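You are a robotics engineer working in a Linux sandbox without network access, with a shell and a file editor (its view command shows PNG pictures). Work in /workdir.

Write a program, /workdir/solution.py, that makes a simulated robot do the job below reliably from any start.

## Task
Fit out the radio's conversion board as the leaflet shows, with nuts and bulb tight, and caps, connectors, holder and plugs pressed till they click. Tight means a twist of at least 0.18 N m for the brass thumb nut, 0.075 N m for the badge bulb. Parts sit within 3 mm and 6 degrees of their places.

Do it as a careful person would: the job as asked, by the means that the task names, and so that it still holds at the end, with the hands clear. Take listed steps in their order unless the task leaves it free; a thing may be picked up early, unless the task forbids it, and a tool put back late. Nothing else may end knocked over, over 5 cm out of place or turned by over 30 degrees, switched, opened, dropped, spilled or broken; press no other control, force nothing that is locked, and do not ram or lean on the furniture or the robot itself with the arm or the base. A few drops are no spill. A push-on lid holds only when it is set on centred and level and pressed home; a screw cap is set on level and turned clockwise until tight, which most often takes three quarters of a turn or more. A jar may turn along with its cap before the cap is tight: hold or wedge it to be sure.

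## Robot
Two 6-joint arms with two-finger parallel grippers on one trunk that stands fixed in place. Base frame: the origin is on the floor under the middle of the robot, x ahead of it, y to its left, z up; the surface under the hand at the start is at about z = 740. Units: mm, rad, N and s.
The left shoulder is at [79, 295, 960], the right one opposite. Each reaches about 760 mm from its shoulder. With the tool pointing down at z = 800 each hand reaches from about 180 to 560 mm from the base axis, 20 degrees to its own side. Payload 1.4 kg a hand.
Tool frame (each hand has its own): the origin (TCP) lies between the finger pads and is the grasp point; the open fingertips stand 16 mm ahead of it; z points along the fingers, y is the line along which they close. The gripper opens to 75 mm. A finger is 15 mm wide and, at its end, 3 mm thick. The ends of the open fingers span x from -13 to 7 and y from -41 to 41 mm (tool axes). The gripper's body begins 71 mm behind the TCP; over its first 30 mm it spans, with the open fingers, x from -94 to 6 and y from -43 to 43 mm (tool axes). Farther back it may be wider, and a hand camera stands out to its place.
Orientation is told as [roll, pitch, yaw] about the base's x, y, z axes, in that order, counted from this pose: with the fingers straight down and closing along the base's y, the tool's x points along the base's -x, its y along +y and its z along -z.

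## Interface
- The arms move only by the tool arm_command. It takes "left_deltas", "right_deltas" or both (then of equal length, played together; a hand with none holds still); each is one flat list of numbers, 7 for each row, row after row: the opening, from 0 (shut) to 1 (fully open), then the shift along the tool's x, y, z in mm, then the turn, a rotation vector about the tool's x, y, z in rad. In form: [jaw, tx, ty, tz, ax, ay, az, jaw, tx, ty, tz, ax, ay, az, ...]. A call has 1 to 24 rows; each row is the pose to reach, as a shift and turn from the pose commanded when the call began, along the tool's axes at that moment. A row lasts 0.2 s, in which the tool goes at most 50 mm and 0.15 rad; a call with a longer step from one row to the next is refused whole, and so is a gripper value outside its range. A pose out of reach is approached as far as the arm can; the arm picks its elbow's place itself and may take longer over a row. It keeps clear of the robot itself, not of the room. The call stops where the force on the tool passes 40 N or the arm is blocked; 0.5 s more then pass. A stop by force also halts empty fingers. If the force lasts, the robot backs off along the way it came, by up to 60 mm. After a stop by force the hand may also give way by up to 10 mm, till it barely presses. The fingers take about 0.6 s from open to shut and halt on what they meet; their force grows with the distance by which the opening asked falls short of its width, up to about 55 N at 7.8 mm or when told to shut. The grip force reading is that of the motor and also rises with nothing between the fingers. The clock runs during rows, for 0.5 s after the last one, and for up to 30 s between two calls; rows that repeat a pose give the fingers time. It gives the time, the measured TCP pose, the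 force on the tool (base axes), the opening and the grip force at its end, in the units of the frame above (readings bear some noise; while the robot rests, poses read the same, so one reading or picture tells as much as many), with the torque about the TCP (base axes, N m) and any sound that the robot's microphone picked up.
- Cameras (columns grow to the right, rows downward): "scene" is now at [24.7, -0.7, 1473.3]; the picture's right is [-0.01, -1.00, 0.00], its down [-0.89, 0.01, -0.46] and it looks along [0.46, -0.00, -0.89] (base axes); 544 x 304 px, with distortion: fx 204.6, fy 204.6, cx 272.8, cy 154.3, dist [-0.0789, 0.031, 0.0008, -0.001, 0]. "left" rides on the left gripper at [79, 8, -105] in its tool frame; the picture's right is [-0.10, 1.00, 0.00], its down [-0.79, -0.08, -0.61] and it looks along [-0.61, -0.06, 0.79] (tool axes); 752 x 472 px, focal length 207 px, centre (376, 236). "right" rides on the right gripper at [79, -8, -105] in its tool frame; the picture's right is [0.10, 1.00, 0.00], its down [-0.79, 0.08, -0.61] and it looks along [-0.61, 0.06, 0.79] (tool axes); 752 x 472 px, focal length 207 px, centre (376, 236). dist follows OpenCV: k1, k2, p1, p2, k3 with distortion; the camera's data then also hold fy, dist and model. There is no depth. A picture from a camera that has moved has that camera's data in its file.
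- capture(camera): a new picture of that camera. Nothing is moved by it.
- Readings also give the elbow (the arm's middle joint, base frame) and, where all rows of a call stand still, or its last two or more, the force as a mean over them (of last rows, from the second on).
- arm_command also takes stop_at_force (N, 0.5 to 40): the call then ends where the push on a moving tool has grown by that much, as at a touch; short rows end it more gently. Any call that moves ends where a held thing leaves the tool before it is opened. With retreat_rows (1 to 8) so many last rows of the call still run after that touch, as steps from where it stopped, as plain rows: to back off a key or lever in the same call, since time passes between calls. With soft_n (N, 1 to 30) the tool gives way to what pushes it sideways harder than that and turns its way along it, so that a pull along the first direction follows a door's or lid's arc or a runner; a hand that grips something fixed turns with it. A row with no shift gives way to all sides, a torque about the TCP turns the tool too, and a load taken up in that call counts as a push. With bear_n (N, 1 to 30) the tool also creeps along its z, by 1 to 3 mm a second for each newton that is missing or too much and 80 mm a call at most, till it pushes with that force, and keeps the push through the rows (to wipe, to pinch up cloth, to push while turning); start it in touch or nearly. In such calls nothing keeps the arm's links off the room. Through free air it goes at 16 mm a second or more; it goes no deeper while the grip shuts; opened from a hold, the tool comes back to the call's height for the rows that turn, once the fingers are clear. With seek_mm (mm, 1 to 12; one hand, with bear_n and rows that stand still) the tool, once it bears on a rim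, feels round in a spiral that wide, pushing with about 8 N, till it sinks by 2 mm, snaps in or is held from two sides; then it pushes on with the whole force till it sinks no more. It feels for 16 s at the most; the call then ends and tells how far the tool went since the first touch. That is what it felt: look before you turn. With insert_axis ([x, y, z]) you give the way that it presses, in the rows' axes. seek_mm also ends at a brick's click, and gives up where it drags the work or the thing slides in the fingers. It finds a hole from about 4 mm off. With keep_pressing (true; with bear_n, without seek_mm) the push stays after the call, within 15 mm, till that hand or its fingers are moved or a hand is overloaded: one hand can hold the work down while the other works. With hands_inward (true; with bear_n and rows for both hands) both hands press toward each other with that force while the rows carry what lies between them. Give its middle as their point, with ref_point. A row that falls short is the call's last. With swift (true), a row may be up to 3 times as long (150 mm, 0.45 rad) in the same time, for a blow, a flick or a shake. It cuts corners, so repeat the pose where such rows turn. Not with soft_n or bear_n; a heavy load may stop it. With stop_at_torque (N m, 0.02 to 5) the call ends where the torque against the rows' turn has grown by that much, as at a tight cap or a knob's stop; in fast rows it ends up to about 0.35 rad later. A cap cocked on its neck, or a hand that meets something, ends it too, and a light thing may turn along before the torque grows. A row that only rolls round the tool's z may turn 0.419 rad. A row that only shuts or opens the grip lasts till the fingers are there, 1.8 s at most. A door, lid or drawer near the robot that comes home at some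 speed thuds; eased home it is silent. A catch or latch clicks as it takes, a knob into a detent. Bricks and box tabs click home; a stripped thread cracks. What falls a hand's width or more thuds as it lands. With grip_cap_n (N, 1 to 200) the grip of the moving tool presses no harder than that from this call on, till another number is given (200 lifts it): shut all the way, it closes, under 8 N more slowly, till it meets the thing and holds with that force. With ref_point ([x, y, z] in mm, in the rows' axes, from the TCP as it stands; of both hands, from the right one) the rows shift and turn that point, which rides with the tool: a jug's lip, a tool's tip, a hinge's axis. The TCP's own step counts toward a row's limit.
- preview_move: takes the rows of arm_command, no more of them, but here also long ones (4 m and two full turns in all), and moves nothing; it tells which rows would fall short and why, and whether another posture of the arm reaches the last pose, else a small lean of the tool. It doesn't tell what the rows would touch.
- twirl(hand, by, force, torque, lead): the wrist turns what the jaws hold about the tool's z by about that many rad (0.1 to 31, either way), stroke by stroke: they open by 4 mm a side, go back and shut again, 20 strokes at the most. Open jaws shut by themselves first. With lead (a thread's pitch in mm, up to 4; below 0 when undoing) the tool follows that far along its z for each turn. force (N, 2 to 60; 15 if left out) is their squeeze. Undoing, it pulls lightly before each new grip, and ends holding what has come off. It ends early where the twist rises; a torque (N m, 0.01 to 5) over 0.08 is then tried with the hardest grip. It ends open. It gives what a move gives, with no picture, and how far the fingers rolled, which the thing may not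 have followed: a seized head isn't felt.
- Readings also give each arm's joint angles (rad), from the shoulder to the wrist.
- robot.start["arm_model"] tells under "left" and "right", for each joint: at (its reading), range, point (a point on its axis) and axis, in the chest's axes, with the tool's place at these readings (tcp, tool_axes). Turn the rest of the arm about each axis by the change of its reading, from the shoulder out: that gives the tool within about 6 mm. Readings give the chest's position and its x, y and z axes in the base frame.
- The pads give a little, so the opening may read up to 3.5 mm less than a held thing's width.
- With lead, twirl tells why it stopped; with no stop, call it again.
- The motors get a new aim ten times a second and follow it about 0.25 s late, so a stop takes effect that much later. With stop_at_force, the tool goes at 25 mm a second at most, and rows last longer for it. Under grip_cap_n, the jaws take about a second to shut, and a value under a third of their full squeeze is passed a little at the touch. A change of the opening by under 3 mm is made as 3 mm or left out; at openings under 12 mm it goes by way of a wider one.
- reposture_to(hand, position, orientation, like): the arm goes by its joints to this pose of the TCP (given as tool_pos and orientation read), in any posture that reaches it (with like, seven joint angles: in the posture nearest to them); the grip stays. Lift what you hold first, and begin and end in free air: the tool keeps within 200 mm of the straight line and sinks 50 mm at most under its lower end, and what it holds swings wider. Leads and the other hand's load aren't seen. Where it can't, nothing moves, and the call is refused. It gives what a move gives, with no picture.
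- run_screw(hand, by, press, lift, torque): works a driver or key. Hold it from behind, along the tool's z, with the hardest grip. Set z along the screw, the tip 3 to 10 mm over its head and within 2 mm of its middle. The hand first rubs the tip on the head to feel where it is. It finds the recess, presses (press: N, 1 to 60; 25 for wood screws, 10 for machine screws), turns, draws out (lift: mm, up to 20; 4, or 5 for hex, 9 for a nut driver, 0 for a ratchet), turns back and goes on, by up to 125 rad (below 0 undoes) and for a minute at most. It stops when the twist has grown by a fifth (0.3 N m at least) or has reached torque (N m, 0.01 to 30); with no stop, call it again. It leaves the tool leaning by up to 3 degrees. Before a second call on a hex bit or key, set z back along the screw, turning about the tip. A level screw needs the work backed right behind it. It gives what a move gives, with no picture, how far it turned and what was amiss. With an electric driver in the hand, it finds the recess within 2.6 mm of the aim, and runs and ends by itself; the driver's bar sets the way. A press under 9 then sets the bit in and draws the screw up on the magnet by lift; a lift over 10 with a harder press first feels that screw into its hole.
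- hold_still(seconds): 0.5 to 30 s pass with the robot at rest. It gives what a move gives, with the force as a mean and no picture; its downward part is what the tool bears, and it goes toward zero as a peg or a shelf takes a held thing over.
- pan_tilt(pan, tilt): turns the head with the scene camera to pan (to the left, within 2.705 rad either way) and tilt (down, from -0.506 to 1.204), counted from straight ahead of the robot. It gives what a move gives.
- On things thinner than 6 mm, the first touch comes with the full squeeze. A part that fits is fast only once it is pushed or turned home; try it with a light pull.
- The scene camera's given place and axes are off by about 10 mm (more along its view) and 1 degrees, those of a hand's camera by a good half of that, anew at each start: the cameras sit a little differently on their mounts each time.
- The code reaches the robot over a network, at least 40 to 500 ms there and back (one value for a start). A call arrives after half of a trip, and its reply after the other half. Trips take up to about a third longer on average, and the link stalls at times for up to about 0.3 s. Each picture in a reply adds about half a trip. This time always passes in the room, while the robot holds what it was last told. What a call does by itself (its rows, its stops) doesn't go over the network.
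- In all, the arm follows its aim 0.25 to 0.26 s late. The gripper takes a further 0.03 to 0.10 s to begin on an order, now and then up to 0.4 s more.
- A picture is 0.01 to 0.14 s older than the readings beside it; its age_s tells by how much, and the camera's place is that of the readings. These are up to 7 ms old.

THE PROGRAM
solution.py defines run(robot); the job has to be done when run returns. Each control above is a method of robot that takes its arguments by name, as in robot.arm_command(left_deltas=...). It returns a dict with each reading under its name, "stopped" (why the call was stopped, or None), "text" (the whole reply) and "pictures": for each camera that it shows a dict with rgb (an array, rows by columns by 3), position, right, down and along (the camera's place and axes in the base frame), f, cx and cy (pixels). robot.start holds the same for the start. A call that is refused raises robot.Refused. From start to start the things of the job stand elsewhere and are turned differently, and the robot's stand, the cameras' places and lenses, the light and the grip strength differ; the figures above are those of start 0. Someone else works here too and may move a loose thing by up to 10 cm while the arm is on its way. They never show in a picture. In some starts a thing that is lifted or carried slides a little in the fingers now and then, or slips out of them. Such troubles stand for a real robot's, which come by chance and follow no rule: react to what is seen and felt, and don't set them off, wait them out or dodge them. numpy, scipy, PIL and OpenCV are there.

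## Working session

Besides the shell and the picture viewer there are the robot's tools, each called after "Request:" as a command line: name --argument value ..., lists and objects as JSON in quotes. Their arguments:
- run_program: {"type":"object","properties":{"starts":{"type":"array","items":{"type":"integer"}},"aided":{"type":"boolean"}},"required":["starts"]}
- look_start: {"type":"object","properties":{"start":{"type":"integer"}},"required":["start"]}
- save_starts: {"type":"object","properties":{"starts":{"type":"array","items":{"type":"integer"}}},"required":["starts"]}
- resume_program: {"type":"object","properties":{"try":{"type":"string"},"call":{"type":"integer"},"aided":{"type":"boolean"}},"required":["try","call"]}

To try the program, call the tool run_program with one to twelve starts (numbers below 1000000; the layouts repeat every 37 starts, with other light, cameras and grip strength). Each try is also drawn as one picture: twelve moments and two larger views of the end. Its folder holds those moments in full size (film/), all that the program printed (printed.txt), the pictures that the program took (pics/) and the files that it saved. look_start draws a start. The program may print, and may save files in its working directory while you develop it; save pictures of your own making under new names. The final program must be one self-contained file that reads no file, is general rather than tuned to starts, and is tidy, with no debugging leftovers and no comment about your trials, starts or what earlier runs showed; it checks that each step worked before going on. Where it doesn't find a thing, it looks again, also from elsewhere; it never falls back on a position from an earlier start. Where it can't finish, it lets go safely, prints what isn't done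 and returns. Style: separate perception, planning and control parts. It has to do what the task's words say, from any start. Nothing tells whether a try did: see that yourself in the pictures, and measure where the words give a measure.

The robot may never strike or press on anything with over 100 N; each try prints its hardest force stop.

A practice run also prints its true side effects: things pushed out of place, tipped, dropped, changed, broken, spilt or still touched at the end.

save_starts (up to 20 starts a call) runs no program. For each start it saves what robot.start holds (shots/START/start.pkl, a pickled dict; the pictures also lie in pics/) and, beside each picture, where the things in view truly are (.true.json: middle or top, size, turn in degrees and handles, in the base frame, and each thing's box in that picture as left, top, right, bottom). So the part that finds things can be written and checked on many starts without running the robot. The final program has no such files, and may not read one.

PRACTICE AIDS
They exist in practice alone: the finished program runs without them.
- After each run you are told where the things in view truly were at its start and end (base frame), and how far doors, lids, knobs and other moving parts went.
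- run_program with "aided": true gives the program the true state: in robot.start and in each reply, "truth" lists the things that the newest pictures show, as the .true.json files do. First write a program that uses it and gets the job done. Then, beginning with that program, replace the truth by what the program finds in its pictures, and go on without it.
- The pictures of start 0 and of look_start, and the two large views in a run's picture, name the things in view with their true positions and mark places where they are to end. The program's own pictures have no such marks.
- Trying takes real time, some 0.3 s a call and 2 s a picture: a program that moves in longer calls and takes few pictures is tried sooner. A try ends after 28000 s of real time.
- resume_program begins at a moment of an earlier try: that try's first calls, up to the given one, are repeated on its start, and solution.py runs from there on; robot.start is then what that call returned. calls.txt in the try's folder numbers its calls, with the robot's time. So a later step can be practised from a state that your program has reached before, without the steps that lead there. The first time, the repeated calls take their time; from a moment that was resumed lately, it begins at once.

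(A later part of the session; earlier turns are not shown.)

```bash
cd /workdir && cat src/d_vision.py; sed -n 1,140p src/b_models.py
```

```text
# ======================================================================================
# Perception: reading pictures
# ======================================================================================

def log_colour(rgb):
    return np.log(np.asarray(rgb, "f4") + 20)


class View:
    """A picture, white-balanced on the mat, and the pose of its camera."""

    def __init__(self, picture, camera):
        self.camera, self.dist = camera, picture.get("dist")
        self.f = np.array([picture["f"], picture.get("fy", picture["f"])])
        self.centre = np.array([picture["cx"], picture["cy"]])
        rgb = picture["rgb"].astype("f4")
        self.size = np.array(rgb.shape[1::-1])
        r, g, b = (coarse := rgb[::4, ::4].reshape(-1, 3)).T
        teal = coarse[(g > 1.15 * r) & (b > 1.15 * r) & (abs(b - g) < 0.25 * g) & (g > 45)]
        if len(teal) > 200:
            rgb *= MAT / np.median(teal, axis=0)
        self.log = log_colour(rgb)

    @property
    def eye(self):
        return self.camera[:3, 3]

    def project(self, points):
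        p = (points - self.eye) @ self.camera[:3, :3]
        xy = p[..., :2] / np.maximum(p[..., 2:], 1e-3)
        if self.dist is not None:
            r2 = np.minimum((xy ** 2).sum(-1, keepdims=True), 4)
            xy = xy * (1 + self.dist[0] * r2 + self.dist[1] * r2 ** 2)
        return self.centre + self.f * xy

    def rays(self, uv):
        xy = (uv - self.centre) / self.f
        return unit(np.concatenate([xy, np.ones_like(xy[..., :1])], -1) @ self.camera[:3, :3].T)

    def on_level(self, uv, z):
        rays = self.rays(uv)
        return self.eye + rays * (z - self.eye[2]) / np.minimum(rays[..., 2:], -1e-3)

    def shows(self, uv, margin=4):
        return ((uv > margin) & (uv < self.size - margin)).all(-1)

    def sample(self, uv):
        u, v = np.moveaxis(uv - 0.5, -1, 0).astype("f4")
        return cv2.remap(self.log, u, v, cv2.INTER_LINEAR, borderMode=cv2.BORDER_REPLICATE)

    def pixel_size(self, point):
        return max((point - self.eye) @ self.camera[:3, 2], 20) / self.f[0]


def cast(eye, rays, bodies):
    """Range, colour and index of the body (-1 for the mat) that each ray meets first."""
    depth = np.full(len(rays), np.inf)
    colour, which = np.tile(np.array(MAT, float), (len(rays), 1)), np.full(len(rays), -1)
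    for index, (solids, M) in enumerate(bodies):
        origin, local = (eye - M[:3, 3]) @ M[:3, :3], rays @ M[:3, :3]
        middles = np.array([s.middle for s in solids]) - origin
        outside = (middles ** 2).sum(1) - [s.radius ** 2 for s in solids]
        near = middles @ local.T > np.where(outside > 0, np.sqrt(abs(outside)), -np.inf)[:, None]
        for k in np.flatnonzero(near.any(1)):
            solid, i = solids[k], np.flatnonzero(near[k])
            t, normals = solid.hit(origin, local[i])
            first = t < depth[i]
            i = i[first]
            depth[i], which[i] = t[first], index
            colour[i] = solid.looks(rays[i], normals[first] @ M[:3, :3].T)
    return depth, colour, which


class Edges:
    """Points on the visible edges of bodies[0], and how well the picture matches the
    expected change of colour across each at shifts of up to `reach` pixels. Shadows upset
    the colours: a change of the right shape but another colour counts by `leniency`."""
    HALF = 7
    TAPER = np.hanning(2 * HALF + 3)[2:-2] ** 0.5

    def __init__(self, view, bodies, reach, leniency=0.0):
        self.view, self.leniency, self.count = view, leniency, 0
        points, along = self._visible_points(bodies)
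        if not len(points):
            return
        uv = view.project(points)
        tangent = unit(view.project(points + 0.1 * along) - uv)
        normal = tangent[:, ::-1] * (1, -1)
        rays = view.rays(self._across(uv, normal, self.HALF))
        colours = cast(view.eye, rays.reshape(-1, 3), bodies)[1].reshape(rays.shape)
        expected = np.diff(log_colour(ndimage.gaussian_filter1d(colours, 1.3, 1, mode="nearest")),
                           axis=1) * self.TAPER[:, None]
        plain = norm(expected[:, self.HALF - 2:self.HALF + 1], axis=(1, 2)) > 0.045
        self.points, self.uv, self.normal = points[plain], uv[plain], normal[plain]
        self.contrast = norm(expected[plain], axis=(1, 2))
        self.count, self.shifts = len(self.uv), np.arange(-int(2 * reach), int(2 * reach) + 1) / 2
        if self.count:
            self._match(expected[plain], tangent[plain])

    def _visible_points(self, bodies):
        view, (solids, M) = self.view, bodies[0]
        eye = apply(inv(M), view.eye)
        dots = [d for s in solids if s.sharp
                for d in s.outline(eye, 2.8 * view.pixel_size(apply(M, s.middle)))]
        if not dots:
            return [], []
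        points = apply(M, np.vstack([d[0] for d in dots]))
        along = np.vstack([d[1] for d in dots]) @ M[:3, :3].T
        sight = points - view.eye
        seen = view.shows(view.project(points))
        seen[seen] = cast(view.eye, unit(sight[seen]), bodies)[0] > norm(sight[seen], axis=1) - 0.7
        return points[seen], along[seen]

    @staticmethod
    def _across(uv, normal, half):
        return uv[:, None] + (np.arange(-half, half)[:, None] + 0.5) / 2 * normal[:, None]

    def _match(self, expected, tangent):
        line = self._across(self.uv, self.normal, self.HALF + len(self.shifts) // 2)
        seen = np.diff(sum(self.view.sample(line + a * tangent[:, None]) for a in (-1, 0, 1)) / 3, axis=1)
        windows = np.lib.stride_tricks.sliding_window_view(seen, 2 * self.HALF - 1, axis=1)
        size = self.contrast[:, None]
        shape = np.linalg.svd(expected, full_matrices=False)[0][:, :, 0] * self.TAPER
        self.response = np.maximum(np.einsum("nsck,nkc->ns", windows, expected * self.TAPER[:, None]) / size,
                                   self.leniency * norm(np.einsum("nsck,nk->nsc", windows, shape), axis=2))
        energy = np.einsum("nsck,nsck,k->ns", windows, windows, self.TAPER ** 2)
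        self.likeness = self.response / np.sqrt(energy + ((0.25 - 0.15 * self.leniency) * size) ** 2 + 0.03 ** 2)

    def peaks(self, near, width):
        """For each point the best match close to the shift `near`: its shift and quality."""
        r, rows = self.response, np.arange(self.count)
        quality = np.zeros_like(r)
        quality[:, 1:-1] = self.likeness[:, 1:-1] ** 2 * (r[:, 1:-1] >= np.maximum(r[:, :-2], r[:, 2:]))
        k = (quality * np.exp(-0.5 * ((self.shifts - near[:, None]) / width) ** 2)).argmax(1)
        k = k.clip(1, len(self.shifts) - 2)
        a, b, c = (r[rows, k + i] for i in (-1, 0, 1))
        return (self.shifts[k] + 0.25 * np.clip((a - c) / np.minimum(a - 2 * b + c, -1e-6), -1, 1),
                quality[rows, k])

    def best_shift(self):
        """The shifts of all points under the best slide and turn of the whole outline."""
        reach = self.shifts[-1]
        step = max(reach / 12, 0.75)
        votes = ndimage.gaussian_filter1d(self.likeness ** 3, 1.6 * step, axis=1)
        line = np.arange(-reach, reach + 0.1, step)
        slides = np.stack(np.meshgrid(line, line), -1).reshape(-1, 2) @ self.normal.T
        arm = self.uv - self.uv.mean(0)
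        turn = arm[:, 0] * self.normal[:, 1] - arm[:, 1] * self.normal[:, 0]
        trials = np.vstack([slides + turn * a * min(2 * step / (abs(turn).max() + 1), 0.1)
                            for a in (0, -1, 1, -2, 2, -3, 3)])
        k = np.clip(np.round(2 * (trials + reach)).astype(int), 0, len(self.shifts) - 1)
        return trials[votes[np.arange(self.count), k].sum(1).argmax()]

    def share(self, good):
        """The share of good points; faint ones count less, the direction that has the fewest more."""
        plain = np.minimum(self.contrast, 0.35)
        weights = plain[:, None] * ((self.normal @ rot("z", np.arange(12) * 15 * DEG)[:, :2, 0].T) ** 2 + 1e-3)
        return (good @ plain / plain.sum() + (good @ weights / weights.sum(0)).min()) / 2

    def jacobian(self, centre):
        """Shift of each point in pixels for a twist of the body about `centre`."""
        R = self.view.camera[:3, :3]
        p = (self.points - self.view.eye) @ R
        pull = np.c_[self.normal, -(self.normal * p[:, :2]).sum(1) / p[:, 2]] * self.view.f[0] / p[:, 2:]
        return np.c_[pull @ R.T, np.cross(self.points - centre, pull @ R.T)]


@dataclass
class Fit:
    """The outcome of fitting a model to a picture, as a twist from where it was expected."""
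    move: np.ndarray
    H: np.ndarray
    g: np.ndarray
    count: int
    share: float        # of the edge points that were found
    surprise: float     # the squared size of the move, in spreads


def search_reach(view, centre, size, spread):
    """How many pixels the edges of a body of that size may lie from where they are expected."""
    doubt = np.sqrt(np.trace(spread[:3, :3]) / 2 + np.trace(spread[3:, 3:]) * size ** 2 / 4)
    return max(2.5 * doubt / view.pixel_size(centre), 2.5)


def fit_model(view, moving, fixed, centre, spread, reach, move=np.zeros(6), leniency=0.0):
    """Fits moving[0] under the prior `spread` of its twist; the other bodies only hide it."""
    prior = inv(spread)
    for rounds_left in range(6, -1, -1):
        step = twist(move, centre)
        edges = Edges(view, [(s, step @ M) for s, M in moving] + fixed, reach, leniency)
        if edges.count < 8:
            return None
        J, before = edges.jacobian(apply(step, centre)), move
        shift = edges.best_shift() if reach > 4.5 else np.zeros(edges.count)
        for width in np.geomspace(reach / 2.2, max(reach / 12, 0.5), 8):
            found, quality = edges.peaks(shift, 1.5 * width)
            weight = quality / (1 + ((found - shift) / width) ** 2) ** 2 / 0.5 ** 2
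            H, g = J.T @ (J * weight[:, None]), J.T @ (weight * (found + J @ before))
            move = np.linalg.solve(H + prior, g)
            shift = J @ (move - before)
        good = (quality > 0.35) & (abs(found - shift) < 0.9)
        if not rounds_left or reach <= 2.5 and (abs(shift).max() < 0.7 or good.mean() < 0.25):
            return Fit(move, H, g, edges.count, edges.share(good), move @ prior @ move)
        reach = max(reach / 2.5, 2.5)


def picture_noise(view, thing):
    """What a fit cannot tell for flaws of model and picture: a twist about the middle."""
    pixel, sight = view.pixel_size(thing.middle), thing.middle - view.eye
    angle = 0.3 * pixel / thing.kind.radius
    noise = np.diag([(0.15 * pixel) ** 2] * 3 + [angle ** 2] * 3)
    noise[:3, :3] += np.outer(sight, sight) * (angle * (3 if thing.held else 1)) ** 2
    return noise


def plan_view(view, z, cell=4.0):
    """The picture laid out on the level z: log colours and the (x, y) of each cell."""
    xy = np.stack(np.meshgrid(np.arange(120, 900, cell), np.arange(-520, 560, cell), indexing="ij"), -1)
    uv = view.project(np.dstack([xy, np.full(xy.shape[:2], z)]))
    return view.sample(uv) * view.shows(uv, 0)[..., None], xy


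def find_outline(view, z, evidence, template, yaws):
    """The level pose at which template(x, y) agrees best with evidence(red, green, blue)."""
    plan, xy = plan_view(view, z)
    field = np.pad(evidence(*np.moveaxis(plan, -1, 0)).astype("f4"), 60)
    cells = np.stack(np.meshgrid(*[np.arange(-60, 61) * 4.0] * 2, indexing="ij"), -1)
    best = -np.inf, None
    for R in rot("z", yaws):
        pattern = template(*np.moveaxis(cells @ R[:2, :2], -1, 0)).astype("f4")
        score = cv2.matchTemplate(field, pattern / abs(pattern).sum(), cv2.TM_CCORR)
        at = np.unravel_index(score.argmax(), score.shape)
        if score[at] > best[0]:
            best = score[at], pose(R, (*xy[at], TABLE))
    return best


def brown(r, g, b):
    """1 for the colour of the board, -1 for that of the mat."""
    return 1.0 * ((r - g > 0.12) & (r - g < 0.5) & (g - b > 0.25)) - (g - r > 0.08)


def rough_move(view, M, spread):
    """Of the twists within `spread`, the one after which the rim of a board at M runs best
    between brown and mat. Each round draws from the best of the round before."""
    ticks, ones = np.linspace(-0.9, 0.9, 12), np.ones(12)
    rim = np.vstack([np.c_[ticks, ones], np.c_[ticks, -ones], np.c_[ones, ticks], np.c_[-ones, ticks]])
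    points = np.array([[np.c_[rim * (BOARD.high[:2] + way * by), np.full(len(rim), 10)] for by in (12, 22, 40)]
                       for way in (-1, 1)]) - BOARD.middle
    evidence = np.pad(brown(*np.moveaxis(view.log, -1, 0)), 1)
    dice, mean, scatter = np.random.default_rng(0), np.zeros(6), 2.5 * spread
    for draws in (4000, 1000, 1000, 1000, 1000):
        moves = dice.multivariate_normal(mean, scatter, draws)
        moved = pose(Rotation.from_rotvec(moves[:, 3:]).as_matrix() @ M[:3, :3], moves[:, :3] + apply(M, BOARD.middle))
        u, v = np.clip(view.project(apply(moved, points.reshape(-1, 3))) + 1, 0, view.size + 1).astype(int).T
        inner, outer = evidence[v, u].reshape(2, -1, draws)
        score = ((inner > 0) & (outer < 0)).mean(0) - 0.5 * (inner < 0).mean(0)
        best = moves[np.argsort(0.003 * (moves @ inv(spread) * moves).sum(1) - score)[:30]]
        mean, scatter = best[:10].mean(0), np.cov(best.T) + 0.003 * spread
    return mean


def find_board(view):
    """The board by its brown face on the mat, turned so that the white seat is in its place."""
    def face(x, y):
        beyond = np.maximum(abs(x) - 130, abs(y) - 95)
        return 1.0 * (beyond < 0) - 2.0 * ((beyond > 0) & (beyond < 20))

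    score, M = find_outline(view, TABLE + BOARD_TOP, brown, face, np.arange(0, 180, 3) * DEG)
    around = np.mgrid[-20:21:4, -20:21:4, 27:28].reshape(3, -1).T + (*SEAT_AT, 0)
    ways = [M, M @ pose(rot("z", np.pi))]
    return score, max(ways, key=lambda W: view.sample(view.project(apply(W, around))[None])[..., 2].mean())


def find_leaflet(view):
    """The leaflet by the pale strip along its foot."""
    def pale(r, g, b):
        return 1.0 * ((r > g - 0.03) & (g - b < 0.25) & (b > log_colour(100))) - (g - r > 0.08)

    def foot(x, y):
        beyond = np.maximum(-x, abs(y) - 215)
        return 1.0 * ((beyond < 0) & (x < 40)) - 1.5 * ((beyond > 0) & (beyond < 20) & (x < 30))

    return find_outline(view, TABLE, pale, foot, np.arange(-16, 17, 2) * DEG)


def mismatch(log, colour):
    """How unlike a colour each pixel is, from 0 to 1; shading counts for little."""
    expected = log_colour(colour)
    d = log - expected
    vivid = np.ptp(expected, axis=-1)
    hue = ((d[..., 0] - d[..., 1]) ** 2 + (d[..., 2] - d[..., 1]) ** 2) / (0.13 + 0.3 * vivid) ** 2
    light = np.maximum(abs(d.mean(-1) + 0.12) - 0.4, 0) ** 2 / 0.25 ** 2
    return np.minimum(hue + light, 1)


def unlike_mat(log):
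    return np.minimum(mismatch(log, MAT), mismatch(log, SHADED_MAT))


def silhouette(view, bodies, grow):
    """The pixels that the bodies cover, and `grow` more all round."""
    mask = np.zeros(view.size[::-1], "u1")
    for solids, M in bodies:
        for solid in solids:
            corners = apply(M, solid.corners)
            ahead = (corners - view.eye) @ view.camera[:3, 2]
            corners += np.outer(np.maximum(8 - ahead, 0), view.camera[:3, 2])
            if solid.bulky and ahead.max() > 8:
                outline = cv2.convexHull((8 * view.project(corners) - 4).astype("i4"))
                cv2.fillConvexPoly(mask, outline, 1, shift=3)
    return cv2.dilate(mask, np.ones((2 * grow + 1,) * 2, "u1")) > 0


def blind_spot(view):
    """The pixels that the carriages of the camera's own fingers and its wrist may cover."""
    rear = [(solids[-1:], M) for solids, M in gripper_bodies(view.arm.pose, view.arm.gap)]
    return np.maximum.accumulate(silhouette(view, rear, 16))


def blobs(mask):
    """The pixel centres of each patch of a mask."""
    mask = cv2.morphologyEx(mask.astype("u1"), cv2.MORPH_CLOSE, np.ones((3, 3), "u1"))
    labels, _ = ndimage.label(ndimage.binary_opening(mask, np.ones((2, 2))), np.ones((3, 3)))
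    for n, (rows, columns) in enumerate(ndimage.find_objects(labels), 1):
        v, u = np.nonzero(labels[rows, columns] == n)
        if len(u) >= 12:
            yield np.c_[u + columns.start, v + rows.start] + 0.5


def half_of(blob):
    """The pixels of one end of a patch."""
    centred = blob - blob.mean(0)
    return blob[centred @ np.linalg.eigh(centred.T @ centred)[1][:, 1] > 0]


def guess_poses(view, kind, blob, hidden, floor):
    """Resting poses whose silhouettes overlap the blob, as (overlap, pose), the best first."""
    centre = blob.mean(0)
    spot = view.on_level(centre, floor + min(kind.high - kind.low) / 2)
    spread = view.project(spot + kind.radius * np.vstack([np.eye(3), -np.eye(3)])) - centre
    half = 1.15 * norm(spread, axis=0) / np.sqrt(2) + 1
    cell = np.maximum(half / 15, 0.7)
    uv = centre + np.mgrid[-15:16, -15:16].reshape(2, -1).T * cell
    rays, area = view.rays(uv), len(blob) / cell.prod()
    field = np.zeros(hidden.shape, "f4")
    field[blob[:, 1].astype(int), blob[:, 0].astype(int)] = 1
    shape = [s for s in kind.solids if s.bulky and s.sharp]
    guesses = []
    for rank, rest in enumerate(kind.rests):
        turns = kind.turns if abs(rest[2, 2]) > 0.7 else 1
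        for n, yaw in enumerate(np.arange(0, 360 / turns, 15) if turns else [0]):
            R = rot("z", yaw * DEG) @ rest
            M = kind.resting(R, spot[:2], floor)
            covered = uv[cast(view.eye, rays, [(shape, M)])[2] == 0]
            if n == 0 and not 0.25 < area / (len(covered) + 1) < 3:
                break
            z = apply(M, kind.middle)[2]
            slide = view.on_level(centre, z) - view.on_level(covered.mean(0), z)
            u, v = np.clip(covered + centre - covered.mean(0), 0, view.size - 1).astype(int).T
            common = field[v, u].sum()
            overlap = common / (area + len(covered) - 0.7 * hidden[v, u].sum() - common)
            guesses.append((overlap - 0.06 * (rank > 0), shifted(M, slide)))
    return sorted(guesses, key=lambda guess: -guess[0])


def shading_error(view, thing_body, others, points):
    """What is left between picture and model around the points, once the brightness of the
    body and of its ground are matched."""
    uv = view.project(points)
    low, high = uv.min(0) - 2, uv.max(0) + 2
    cell = max((high - low).max() / 70, 0.5)
    grid = np.dstack(np.meshgrid(*[np.arange(a, b, cell) for a, b in zip(low, high)]))
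    _, colour, which = cast(view.eye, view.rays(grid).reshape(-1, 3), [thing_body] + others)
    blur = (0.7 / cell, 0.7 / cell, 0)
    inside = ndimage.gaussian_filter((which == 0).reshape(grid.shape[:2] + (1,)).astype("f4"), blur)
    left = view.sample(grid) - log_colour(ndimage.gaussian_filter(colour.reshape(grid.shape[:2] + (3,)), blur))
    ramp = (grid - grid.mean((0, 1))) / (high - low)
    terms = np.dstack([inside, 1 - inside, ramp * (1 - inside)]).reshape(-1, 4)
    left = left.reshape(-1, 3)
    left = left - terms @ np.linalg.lstsq(terms, left, rcond=None)[0]
    return np.minimum(((left - 0.6 * left.mean(1, keepdims=True)) ** 2).sum(1), 0.1).mean()


# ======================================================================================
# Models
# ======================================================================================

# Colours of level faces, in a picture scaled so that the mat has the colour MAT.
MAT, SHADED_MAT = (80, 103, 103), (58, 68, 56)
WHITE, CREAM, BLACK, GREY = (205, 190, 168), (195, 172, 122), (37, 33, 29), (48, 44, 40)
GREEN, DARK_GREEN, RED, BLUE = (88, 152, 90), (33, 55, 33), (125, 30, 17), (40, 35, 70)
WOOD, MDF, BRASS, STEEL = (170, 126, 76), (129, 97, 52), (138, 90, 15), (130, 116, 98)
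GLINTING_BRASS, PRINT, PALE_GREEN, CORD = (205, 158, 52), (105, 95, 78), (100, 112, 86), (128, 40, 29)


class Solid:
    """A convex piece of a model: it can be hit by rays, outlined and kept clear of."""

    def __init__(self, corners, colour, sharp=True, shade=0.44, glint=None):
        self.corners = np.array(corners, float)
        self.low, self.high = self.corners.min(0), self.corners.max(0)
        self.middle, self.radius = (self.low + self.high) / 2, norm(self.high - self.low) / 2
        self.colour, self.sharp, self.shade, self.glint = np.array(colour, float), sharp, shade, glint
        self.bulky = (self.high - self.low).min() > 0.6

    def looks(self, rays, normals):
        """Its colours under light from above, for directions in the room's axes."""
        colours = self.colour * (1 - self.shade * (1 - np.clip(normals[:, 2:], -0.4, 1)))
        if self.glint is not None:
            mirrored = rays[:, 2:] - 2 * (rays * normals).sum(1, keepdims=True) * normals[:, 2:]
            colours += (self.glint - colours) * np.exp((mirrored - 1) / 0.05)
        return colours


class Prism(Solid):
    """The convex hull of some corners."""

    def __init__(self, corners, colour, **looks):
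        super().__init__(corners, colour, **looks)
        hull = ConvexHull(self.corners)
        planes = hull.equations.round(6) + 0.0
        self.planes = np.unique(planes, axis=0)
        self.ridges = [self.corners[np.delete(face, k)]
                       for i, face in enumerate(hull.simplices)
                       for k, j in enumerate(hull.neighbors[i])
                       if j > i and planes[i, :3] @ planes[j, :3] < 0.99]

    def hit(self, origin, rays):
        slope = rays @ self.planes[:, :3].T
        t = -(self.planes[:, :3] @ origin + self.planes[:, 3]) / np.where(slope == 0, 1e-9, slope)
        entries = np.where(slope < 0, t, -np.inf)
        first = entries.max(1)
        inside = (first > 0) & (first <= np.where(slope < 0, np.inf, t).min(1))
        return np.where(inside, first, np.inf), self.planes[entries.argmax(1), :3]

    def outline(self, eye, step):
        for a, b in self.ridges:
            yield from _dots_on_line(a, b, step)

    def distance(self, points):
        beyond = np.maximum(self.low - points, points - self.high)
        return np.maximum((points @ self.planes[:, :3].T + self.planes[:, 3]).max(-1),
                          norm(np.maximum(beyond, 0), axis=-1) + np.minimum(beyond.max(-1), 0))


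class Cone(Solid):
    """An upright frustum between two (height, radius) rings."""

    def __init__(self, xy, foot, top, colour, **looks):
        self.centre = np.array([*xy, 0.0])
        (self.z0, self.r0), (self.z1, self.r1) = foot, top
        self.flare = (self.r1 - self.r0) / (self.z1 - self.z0)
        super().__init__([self.centre + (r * np.cos(a), r * np.sin(a), z)
                          for z, r in (foot, top) for a in np.arange(12) * np.pi / 6],
                         colour, **looks)

    def hit(self, origin, rays):
        o = origin - self.centre
        r, rise = self.r0 + self.flare * (o[2] - self.z0), self.flare * rays[:, 2]
        a, b = (rays[:, :2] ** 2).sum(1) - rise ** 2 + 1e-12, rays[:, :2] @ o[:2] - r * rise
        root = b * b - a * (o[:2] @ o[:2] - r * r)
        t = (-b - np.sqrt(np.maximum(root, 0))) / a
        p = o + t[:, None] * rays
        t[(root <= 0) | (t <= 0) | (p[:, 2] < self.z0) | (p[:, 2] > self.z1)] = np.inf
        normals = unit(unit(p * (1, 1, 0)) - self.flare * UP)
        if not self.z0 <= o[2] <= self.z1:
            z, r, way = (self.z1, self.r1, 1) if o[2] > self.z1 else (self.z0, self.r0, -1)
            to_end = (z - o[2]) / (rays[:, 2] + 1e-12)
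            on_end = (to_end > 0) & (norm(o[:2] + to_end[:, None] * rays[:, :2], axis=1) <= r)
            t[on_end], normals[on_end] = to_end[on_end], way * UP
        return t, normals

    def outline(self, eye, step):
        for z, r in ((self.z1, self.r1), (self.z0, self.r0))[:1 + self.bulky]:
            if r > step / 2:
                n = int(np.clip(2 * np.pi * r / step, 8, 32))
                spokes = rot("z", np.arange(n) * 2 * np.pi / n)
                yield self.centre + r * spokes[:, :, 0] + z * UP, spokes[:, :, 1]
        e = eye - self.centre
        cosine = (self.r0 + self.flare * (e[2] - self.z0)) / norm(e[:2])
        if abs(cosine) < 1:
            for u in rot("z", np.arctan2(e[1], e[0]) + np.arccos(cosine) * np.r_[1, -1])[:, :, 0]:
                yield from _dots_on_line(self.centre + u * self.r0 + self.z0 * UP,
                                         self.centre + u * self.r1 + self.z1 * UP, step)

    def distance(self, points):
        p = points - self.centre
        out = norm(p[..., :2], axis=-1) - max(self.r0, self.r1)
        over = np.maximum(self.z0 - p[..., 2], p[..., 2] - self.z1)
        return np.where((out > 0) & (over > 0), np.hypot(out, over), np.maximum(out, over))


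def _dots_on_line(a, b, step):
    length = norm(b - a)
    if length > 0.8 * step:
        n = min(int(length / step) + 1, 40)
        yield a + np.outer((np.arange(n) + 0.7) / (n + 0.4), b - a), np.tile(unit(b - a), (n, 1))


def slab(xy, size, z0, z1):
    return [(xy[0] + i * size[0] / 2, xy[1] + j * size[1] / 2, z)
            for i in (-1, 1) for j in (-1, 1) for z in (z0, z1)]


def block(xy, size, z0, z1, colour, **looks):
    return Prism(slab(xy, size, z0, z1), colour, **looks)


def rod(xy, radius, z0, z1, colour, **looks):
    return Cone(xy, (z0, radius), (z1, radius), colour, **looks)


def hole(xy, radius, z, colour):
    return rod(xy, radius, z - 0.05, z + 0.05, colour)


def lathe(profile, colour, **looks):
    return [Cone((0, 0), a, b, colour, **looks) for a, b in zip(profile, profile[1:]) if b[0] > a[0]]


def fence(xy, inner, wall, z0, z1, colour, bevel, **looks):
    """Four walls round a pocket, with a bevel that leads into it."""
    section = [(0, z0), (0, z1 - bevel), (bevel, z1), (wall, z1), (wall, z0)]
```

```bash
cd /workdir && cat dev/harness.py; cat dev/lg.sh; ls runs | tail -20; cat solution_069.py 2>/dev/null; ls runs/069_start314 | head; ls /workdir
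```

```text
"""dev wrapper: logging, checkpoints"""
import sys,os,time,pickle,inspect
sys.path.insert(0,'/workdir/dev')
import prog,pk
from prog import *
np.set_printoptions(precision=2,suppress=True,linewidth=200)
LOG=open('log.txt','w',buffering=1)
def log(*a): print(*a,file=LOG)
class Rob:
    IS_ROBOT=1
    def __init__(s,robot,n=0): s.r=robot; s.n=n; s.start=robot.start; s.Refused=robot.Refused; s.last=robot.start; s.recs=[]
    def __getattr__(s,name):
        def f(**kw):
            who=[fr.function for fr in inspect.stack(0)[1:11] if fr.function not in('_send','w','run','f','follow','trace','attempt','_listen','act')]
            try: r=getattr(s.r,name)(**kw)
            except s.Refused as e: s.n+=1; log(s.n,name,'REFUSED',e); raise
            s.n+=1; s.last=r; h='left' if 'left_deltas' in kw or kw.get('hand')=='left' else 'right'
            if name in('arm_command','twirl'):
                extra=[l for l in r['text'].split('\n') if not l.startswith(('left_','right_','chest','head','clock','left joints','right joints'))]
                log(s.n,f"{r['clock']:.0f}s",h[0],'<'.join(who[:3]),len(kw.get(h+'_deltas',[]))//7,np.array(r[h+'_tool_pos']),'F',np.array(r.get(h+'_mean force',r[h+'_force'])),'M',np.array(r[h+'_moment']),'gap',r[h+'_finger_gap'],r[h+'_grip_force'],*extra)
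            else: log(s.n,name,kw,'<'.join(who[1:4]))
            if 'truth' in r: s.truth=r['truth']
            return r
        return f
def wrap(cls,name,after):
    g=getattr(cls,name)
    def w(*a,**k):
        r=g(*a,**k); after(r,*a,**k); return r
    setattr(cls,name,w)
D=np.array([1,1,1,1/DEG,1/DEG,1/DEG])
_ms=Scene.measure
def measure(sc,v,t,*a,**k):
    f,ad=_ms(sc,v,t,*a,**k); fs=[fr.function for fr in inspect.stack(0)[1:4]]
    if not f or 'survey' in fs[:2] or '_settle' in fs or fs[1]=='track_around': return f,ad
    log('      fit',t.kind.name,f.count,f'{f.share:.2f} {f.surprise:.0f}',(f.move*D).round(1))
    def adopt():
        if fs[0]=='track_held' and a and a[0][2]: log('      SLID'); STAT.append('~')
        return ad()
    return f,adopt
Scene.measure=measure
def _look(v,h):
    v.n=h.robot.n; h.robot.view=v
    os.makedirs('st',exist_ok=True)
    pickle.dump(dict(cam=v.camera,arm=h.arm.name,tool=h.arm.pose,gap=h.arm.gap,things=[(t.kind.name,t.pose,isinstance(t.parent,Arm)) for t in h.scene.things],f=v.f,c=v.centre),open(f'st/{v.n}.pkl','wb'))
    cv2.imwrite(f'st/{v.n}.jpg',(np.exp(v.log)-20).clip(0,255).astype('u1')[...,::-1],[cv2.IMWRITE_JPEG_QUALITY,97,cv2.IMWRITE_JPEG_SAMPLING_FACTOR,cv2.IMWRITE_JPEG_SAMPLING_FACTOR_444])
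wrap(Hand,'look',_look)
def desc(T): return f'yaw {np.arctan2(-T[0,1],T[1,1])/DEG:.0f} tilt {tilt_of(T)/DEG:.0f}'
def _leg(l,j,f,t,*a,**k):
    if isinstance(l,tuple): l,ps=l; STAT.append(f'ROOM{len(ps)}'); log('  ROOM',[(p.kind.name,p.middle.round()) for p in ps])
    if l.width is None: STAT.append('H'); return log('  LEG',t.kind.name,t.middle.round(),l.arm.name,desc(l.start@l.grasp),'askew',l.gap,'lean %.2f'%(l.start@l.grasp)[2,1],'axis',l.grasp[:3,1].round(2))
    log('  LEG',t.kind.name,t.middle.round(),l.arm.name,desc(l.start@l.grasp),'->',desc(l.end@l.grasp),'final lean %.2f'%l.lean[2,1] if l.lean is not None else l.end[:3,3].round(),'width',l.width)
wrap(Job,'plan',_leg)
wrap(Planner,'lead_in',lambda r,*a: r and (log('   LEAD IN'),STAT.append('^')))
def ck(job,rob): pk.save(job,f'ck{rob.n}.pkl'); log('CHECKPOINT',rob.n)
def resume(robot,path):
    rob=Rob(robot,int(path.split('ck')[-1].split('.')[0])); return pk.load('/workdir/runs/'+path,rob),rob


CUR=[None]
def where(place,th): return untwist(inv(aligned(th.kind,place.pose,th.pose))@th.pose)*D
def _wh(r,h,*a,**k):
    p=CUR[0]
    if p is not None and h.held is not None and h.held.kind is p.kind and norm(h.held.pose[:3,3]-p.pose[:3,3])<45: log('      at',where(p,h.held).round(1))
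wrap(Hand,'_send',_wh)
wrap(Fitter,'_sight',lambda r,f,h,p: log('      seen',where(p,h.held).round(1),'slid',(untwist(h.held.local@h.leg.grasp,h.held.local[:3,3])*D)[[0,2,4]].round(1),'sd',np.sqrt(np.linalg.eigvalsh(h.held.doubt(p.host,h.held.pose[:3,3])[:2,:2])).round(1),tru(f.robot,f.scene,h.held)))
KEY={'spacer':'spacer','amplifier':'amplifier','cap':'cap','terminal block':'terminal','power supply':'supply','clamp bar':'bar','thumb nut':'nut','plug':'plug','lever connector':'lever','lamp holder':'holder','bulb':'bulb'}
def tru(rob,sc,th):
    T=getattr(rob,'__dict__').get('truth')
    if not T: return ''
    T=T if isinstance(T,list) else T.get('things',[])
    for b in T:
        if b['name']=='conversion board': rob.tb=b
    b=rob.__dict__.get('tb'); c=[t for t in T if KEY[th.kind.name] in t['name']]
    if not b or not c: return 'truth -'
    B=pose(rot('z',b['yaw']*DEG),(*b['centre'][:2],740)); mine=inv(sc.board.pose)@th.pose; W=B@mine; m=apply(W,th.kind.middle)
    t=min(c,key=lambda t:norm(t['centre']-m)); dy=(t['yaw']-np.arctan2(W[1,0],W[0,0])/DEG+90)%180-90
    return f"TRUE-err {((t['centre']-m)@B[:3,:3]).round(1)} tilt {t['tilt']} ({np.arccos(min(W[2,2],1))/DEG:.0f})"+(f' dyaw {dy:.0f}' if th.kind.turns else '')
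wrap(RimSearch,'missed',lambda r,s,at: (log('   MISSED',at,'next',s.aim),STAT.append('m')))
wrap(Job,'confirm',lambda r,j,p: log('   RESTS',where(p,p.part),tru(j.fitter.robot,j.scene,p.part)))
wrap(Planner,'stroke',lambda r,*a: log('  STROKE',r[0].name,len(r[1]),desc(a[2]@r[1][0])))
wrap(Fitter,'screw',lambda r,f,p,n: (log('   SCREWED',r,round(p.turns,2)),STAT.append(f'{p.turns:.2f}')))
wrap(Fitter,'press_home',lambda r,f,p,*a: (log('   POKED',r),STAT.append(f'poke{r:d}')))
wrap(Fitter,'lay',lambda *a: STAT.append('l'))
wrap(Fitter,'drag',lambda r,f,t,*a: (STAT.append('D'),log('   DRAGGED',t.known,t.middle.round())))
wrap(Fitter,'cord_by',lambda r,f,t: (r and STAT.append('CORD'),log('   CORD',r)))
wrap(Planner,'drag',lambda r,p,t: r and log('  LEG drag',t.middle.round(),r[0].name,(apply(r[1],(0,0,15))-t.middle).round(),'tilt',(np.arccos(-r[1][2,2])/DEG).round(),'room',r[0].reach(r[1])[1]))
wrap(Fitter,'search',lambda *a: STAT.append('s'))
_rv=Fitter.review
def review(f,things):
    def g():
        for t in things:
            if not t.inspected: STAT.append('r'); log('   REVIEW',t.kind.name,t.middle.round())
            yield t
    return _rv(f,g())
Fitter.review=review
STAT=[]; SUM=open('sum.txt','w',buffering=1)
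_att=Job.attempt
def attempt(job,action,*args):
    rob=job.fitter.robot; p=args[0] if args and isinstance(args[0],Place) else None; CUR[0]=p; name=action.__name__+(f' {job.places.index(p)} {p.kind.name}' if p else ' '+args[0].name if args else ''); n0=rob.n; STAT.clear()
    log('STEP',name)
    def act(*a):
        try: return action(*a)
        except Trouble as t: log('   TROUBLE',t); STAT.append(f'[{rob.n}: {str(t)[:70]}]'); raise
    try: return _att(job,act,*args)
    finally:
        if rob.n>n0: print(name,n0,*STAT,file=SUM); ck(job,rob)
Job.attempt=attempt
def start(): return int(os.getcwd().split('start')[-1])
def do(job,which,first=True):
    try:
        if first: job.attempt(job.fitter.find_board); job.attempt(job.fitter.explore); print('missing',[k.name for k in job.scene.missing()],file=SUM)
        if first=='g':
            job.attempt(job.complete)
            for action,*p in job.steps():
                if action==job.gather:
                    with suppress(Trouble): job.attempt(action,*p)
        dep={4:[0,1,2,3],5:[4],6:[4],7:[4],8:[4],9:[4],10:[4],12:[11],13:[12],14:[12],15:[4,11],19:[18]}; bad=set()
        for action,*p in job.steps():
            if not p or action==job.gather: continue
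            if action==job.clear_lane:
                if 11 in which and not job.places[11].part:
                    with suppress(Trouble): job.attempt(action,*p)
                continue
            p=p[0]; i=job.places.index(p)
            if action==job.clear_cord:
                if 11 in which and 11 not in bad and not job.places[12].part:
                    with suppress(Trouble): job.attempt(action,p)
                continue
            if i in bad or bad&set(dep.get(i,[])): bad.add(i); continue
            if i in which and not (p.done and not p.kind.thread):
                try: job.attempt(action,p)
                except Trouble as t: print('FAILED',i,t); print('FAILED',i,file=SUM); bad.add(i)
    except Trouble as t: print('stopped',t)
    for h in job.fitter.hands.values(): job.fitter.park(h)
    print('cpu',round(time.process_time()),'calls',job.fitter.robot.n,'left',[i for i,p in enumerate(job.places) if not p.done and i in which],file=SUM)

_path=Planner.path
def path(pl,arm,target,balls):
    try: return _path(pl,arm,target,balls)
    except Trouble:
        n=len([f for f in os.listdir('.') if f.startswith('nopath')]); pk.save((pl,arm,target,balls),f'nopath{n}.pkl'); log('   NOPATH',n,desc(target),target[:3,3]); raise
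Planner.path=path
_ls=Scene.label_shows
def label_shows(view,t):
    st=cv2.morphologyEx(view.log[...,1],cv2.MORPH_TOPHAT,np.ones((9,9),'u1')); f=silhouette(view,[([LABEL],t.pose)],0); r=_ls(view,t)
    log('   LABEL',r,t.pose[:3,2],f.sum(),[(st[f]>th).mean().round(3) for th in (.2,.25,.35)]); STAT.append(f'LAB{r:d}'); return r
Scene.label_shows=staticmethod(label_shows)
def resume_at(robot,path,n,lost=()):
    """state of an older checkpoint, arms as they stand now"""
    job,rob=resume(robot,path); rob.n=n
    for h in job.fitter.hands.values():
        h.arm.moved_to(h.arm.told_pose(robot.start),np.zeros(3)); h.arm.gap=robot.start[h.arm.name+'_finger_gap']; h.aim=h.told; h.parked=h.arm.pose[2,3]>950
    for t in job.scene.parts:
        if t.kind in lost and t.loose: t.forget()
    return job,rob
wrap(Planner,'sweep',lambda r,p,t: r and log('  LEG sweep',t.middle.round(),r[0].name,(apply(r[1],(0,0,15))-t.middle).round(),'z',r[1][:3,2],'way',norm((r[2]-r[1])[:3,3]).round(),'room',r[0].reach(r[1])[1]))
#!/bin/bash
# lg.sh RUN from to : compact log between two call numbers
awk -v a=$2 -v b=$3 '/^[0-9]+ /{n=$1} n>=a&&n<=b' $(ls -d /workdir/runs/$1* | awk "{print length,\$0}" | sort -n | head -1 | cut -d" " -f2)/log.txt | grep -v "^[0-9]* capture" | sed -E 's/array\(//; s/ +/ /g; s/<fit\b//; s/<set_in//; s/, +/ /g; s/ M \[[^]]*\]/ /;s/\[ /[/g' | cut -c1-${4:-150}
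066_start5
066_start77
066_start8
067_start307
067_start308
067_start309
067_start310
067_start312
067_start313
067_start314
067_start315
067_start316
067_start317
067_start318
067_start319
068_start314
069_start0
069_start12
069_start314
069_start316
calls.txt
ck111.pkl
ck132.pkl
ck150.pkl
ck168.pkl
ck197.pkl
ck199.pkl
ck29.pkl
ck4.pkl
ck50.pkl
build.sh
dev
pics
rect.py
runs
shots
solution.py
solution_064.py
solution_067.py
src
src_030
src_032
src_033
src_034a
src_035
src_036
src_038
src_039
src_040
src_041
src_048
src_052
src_058
src_060
src_063
src_067
start0
topdown.py
v
```

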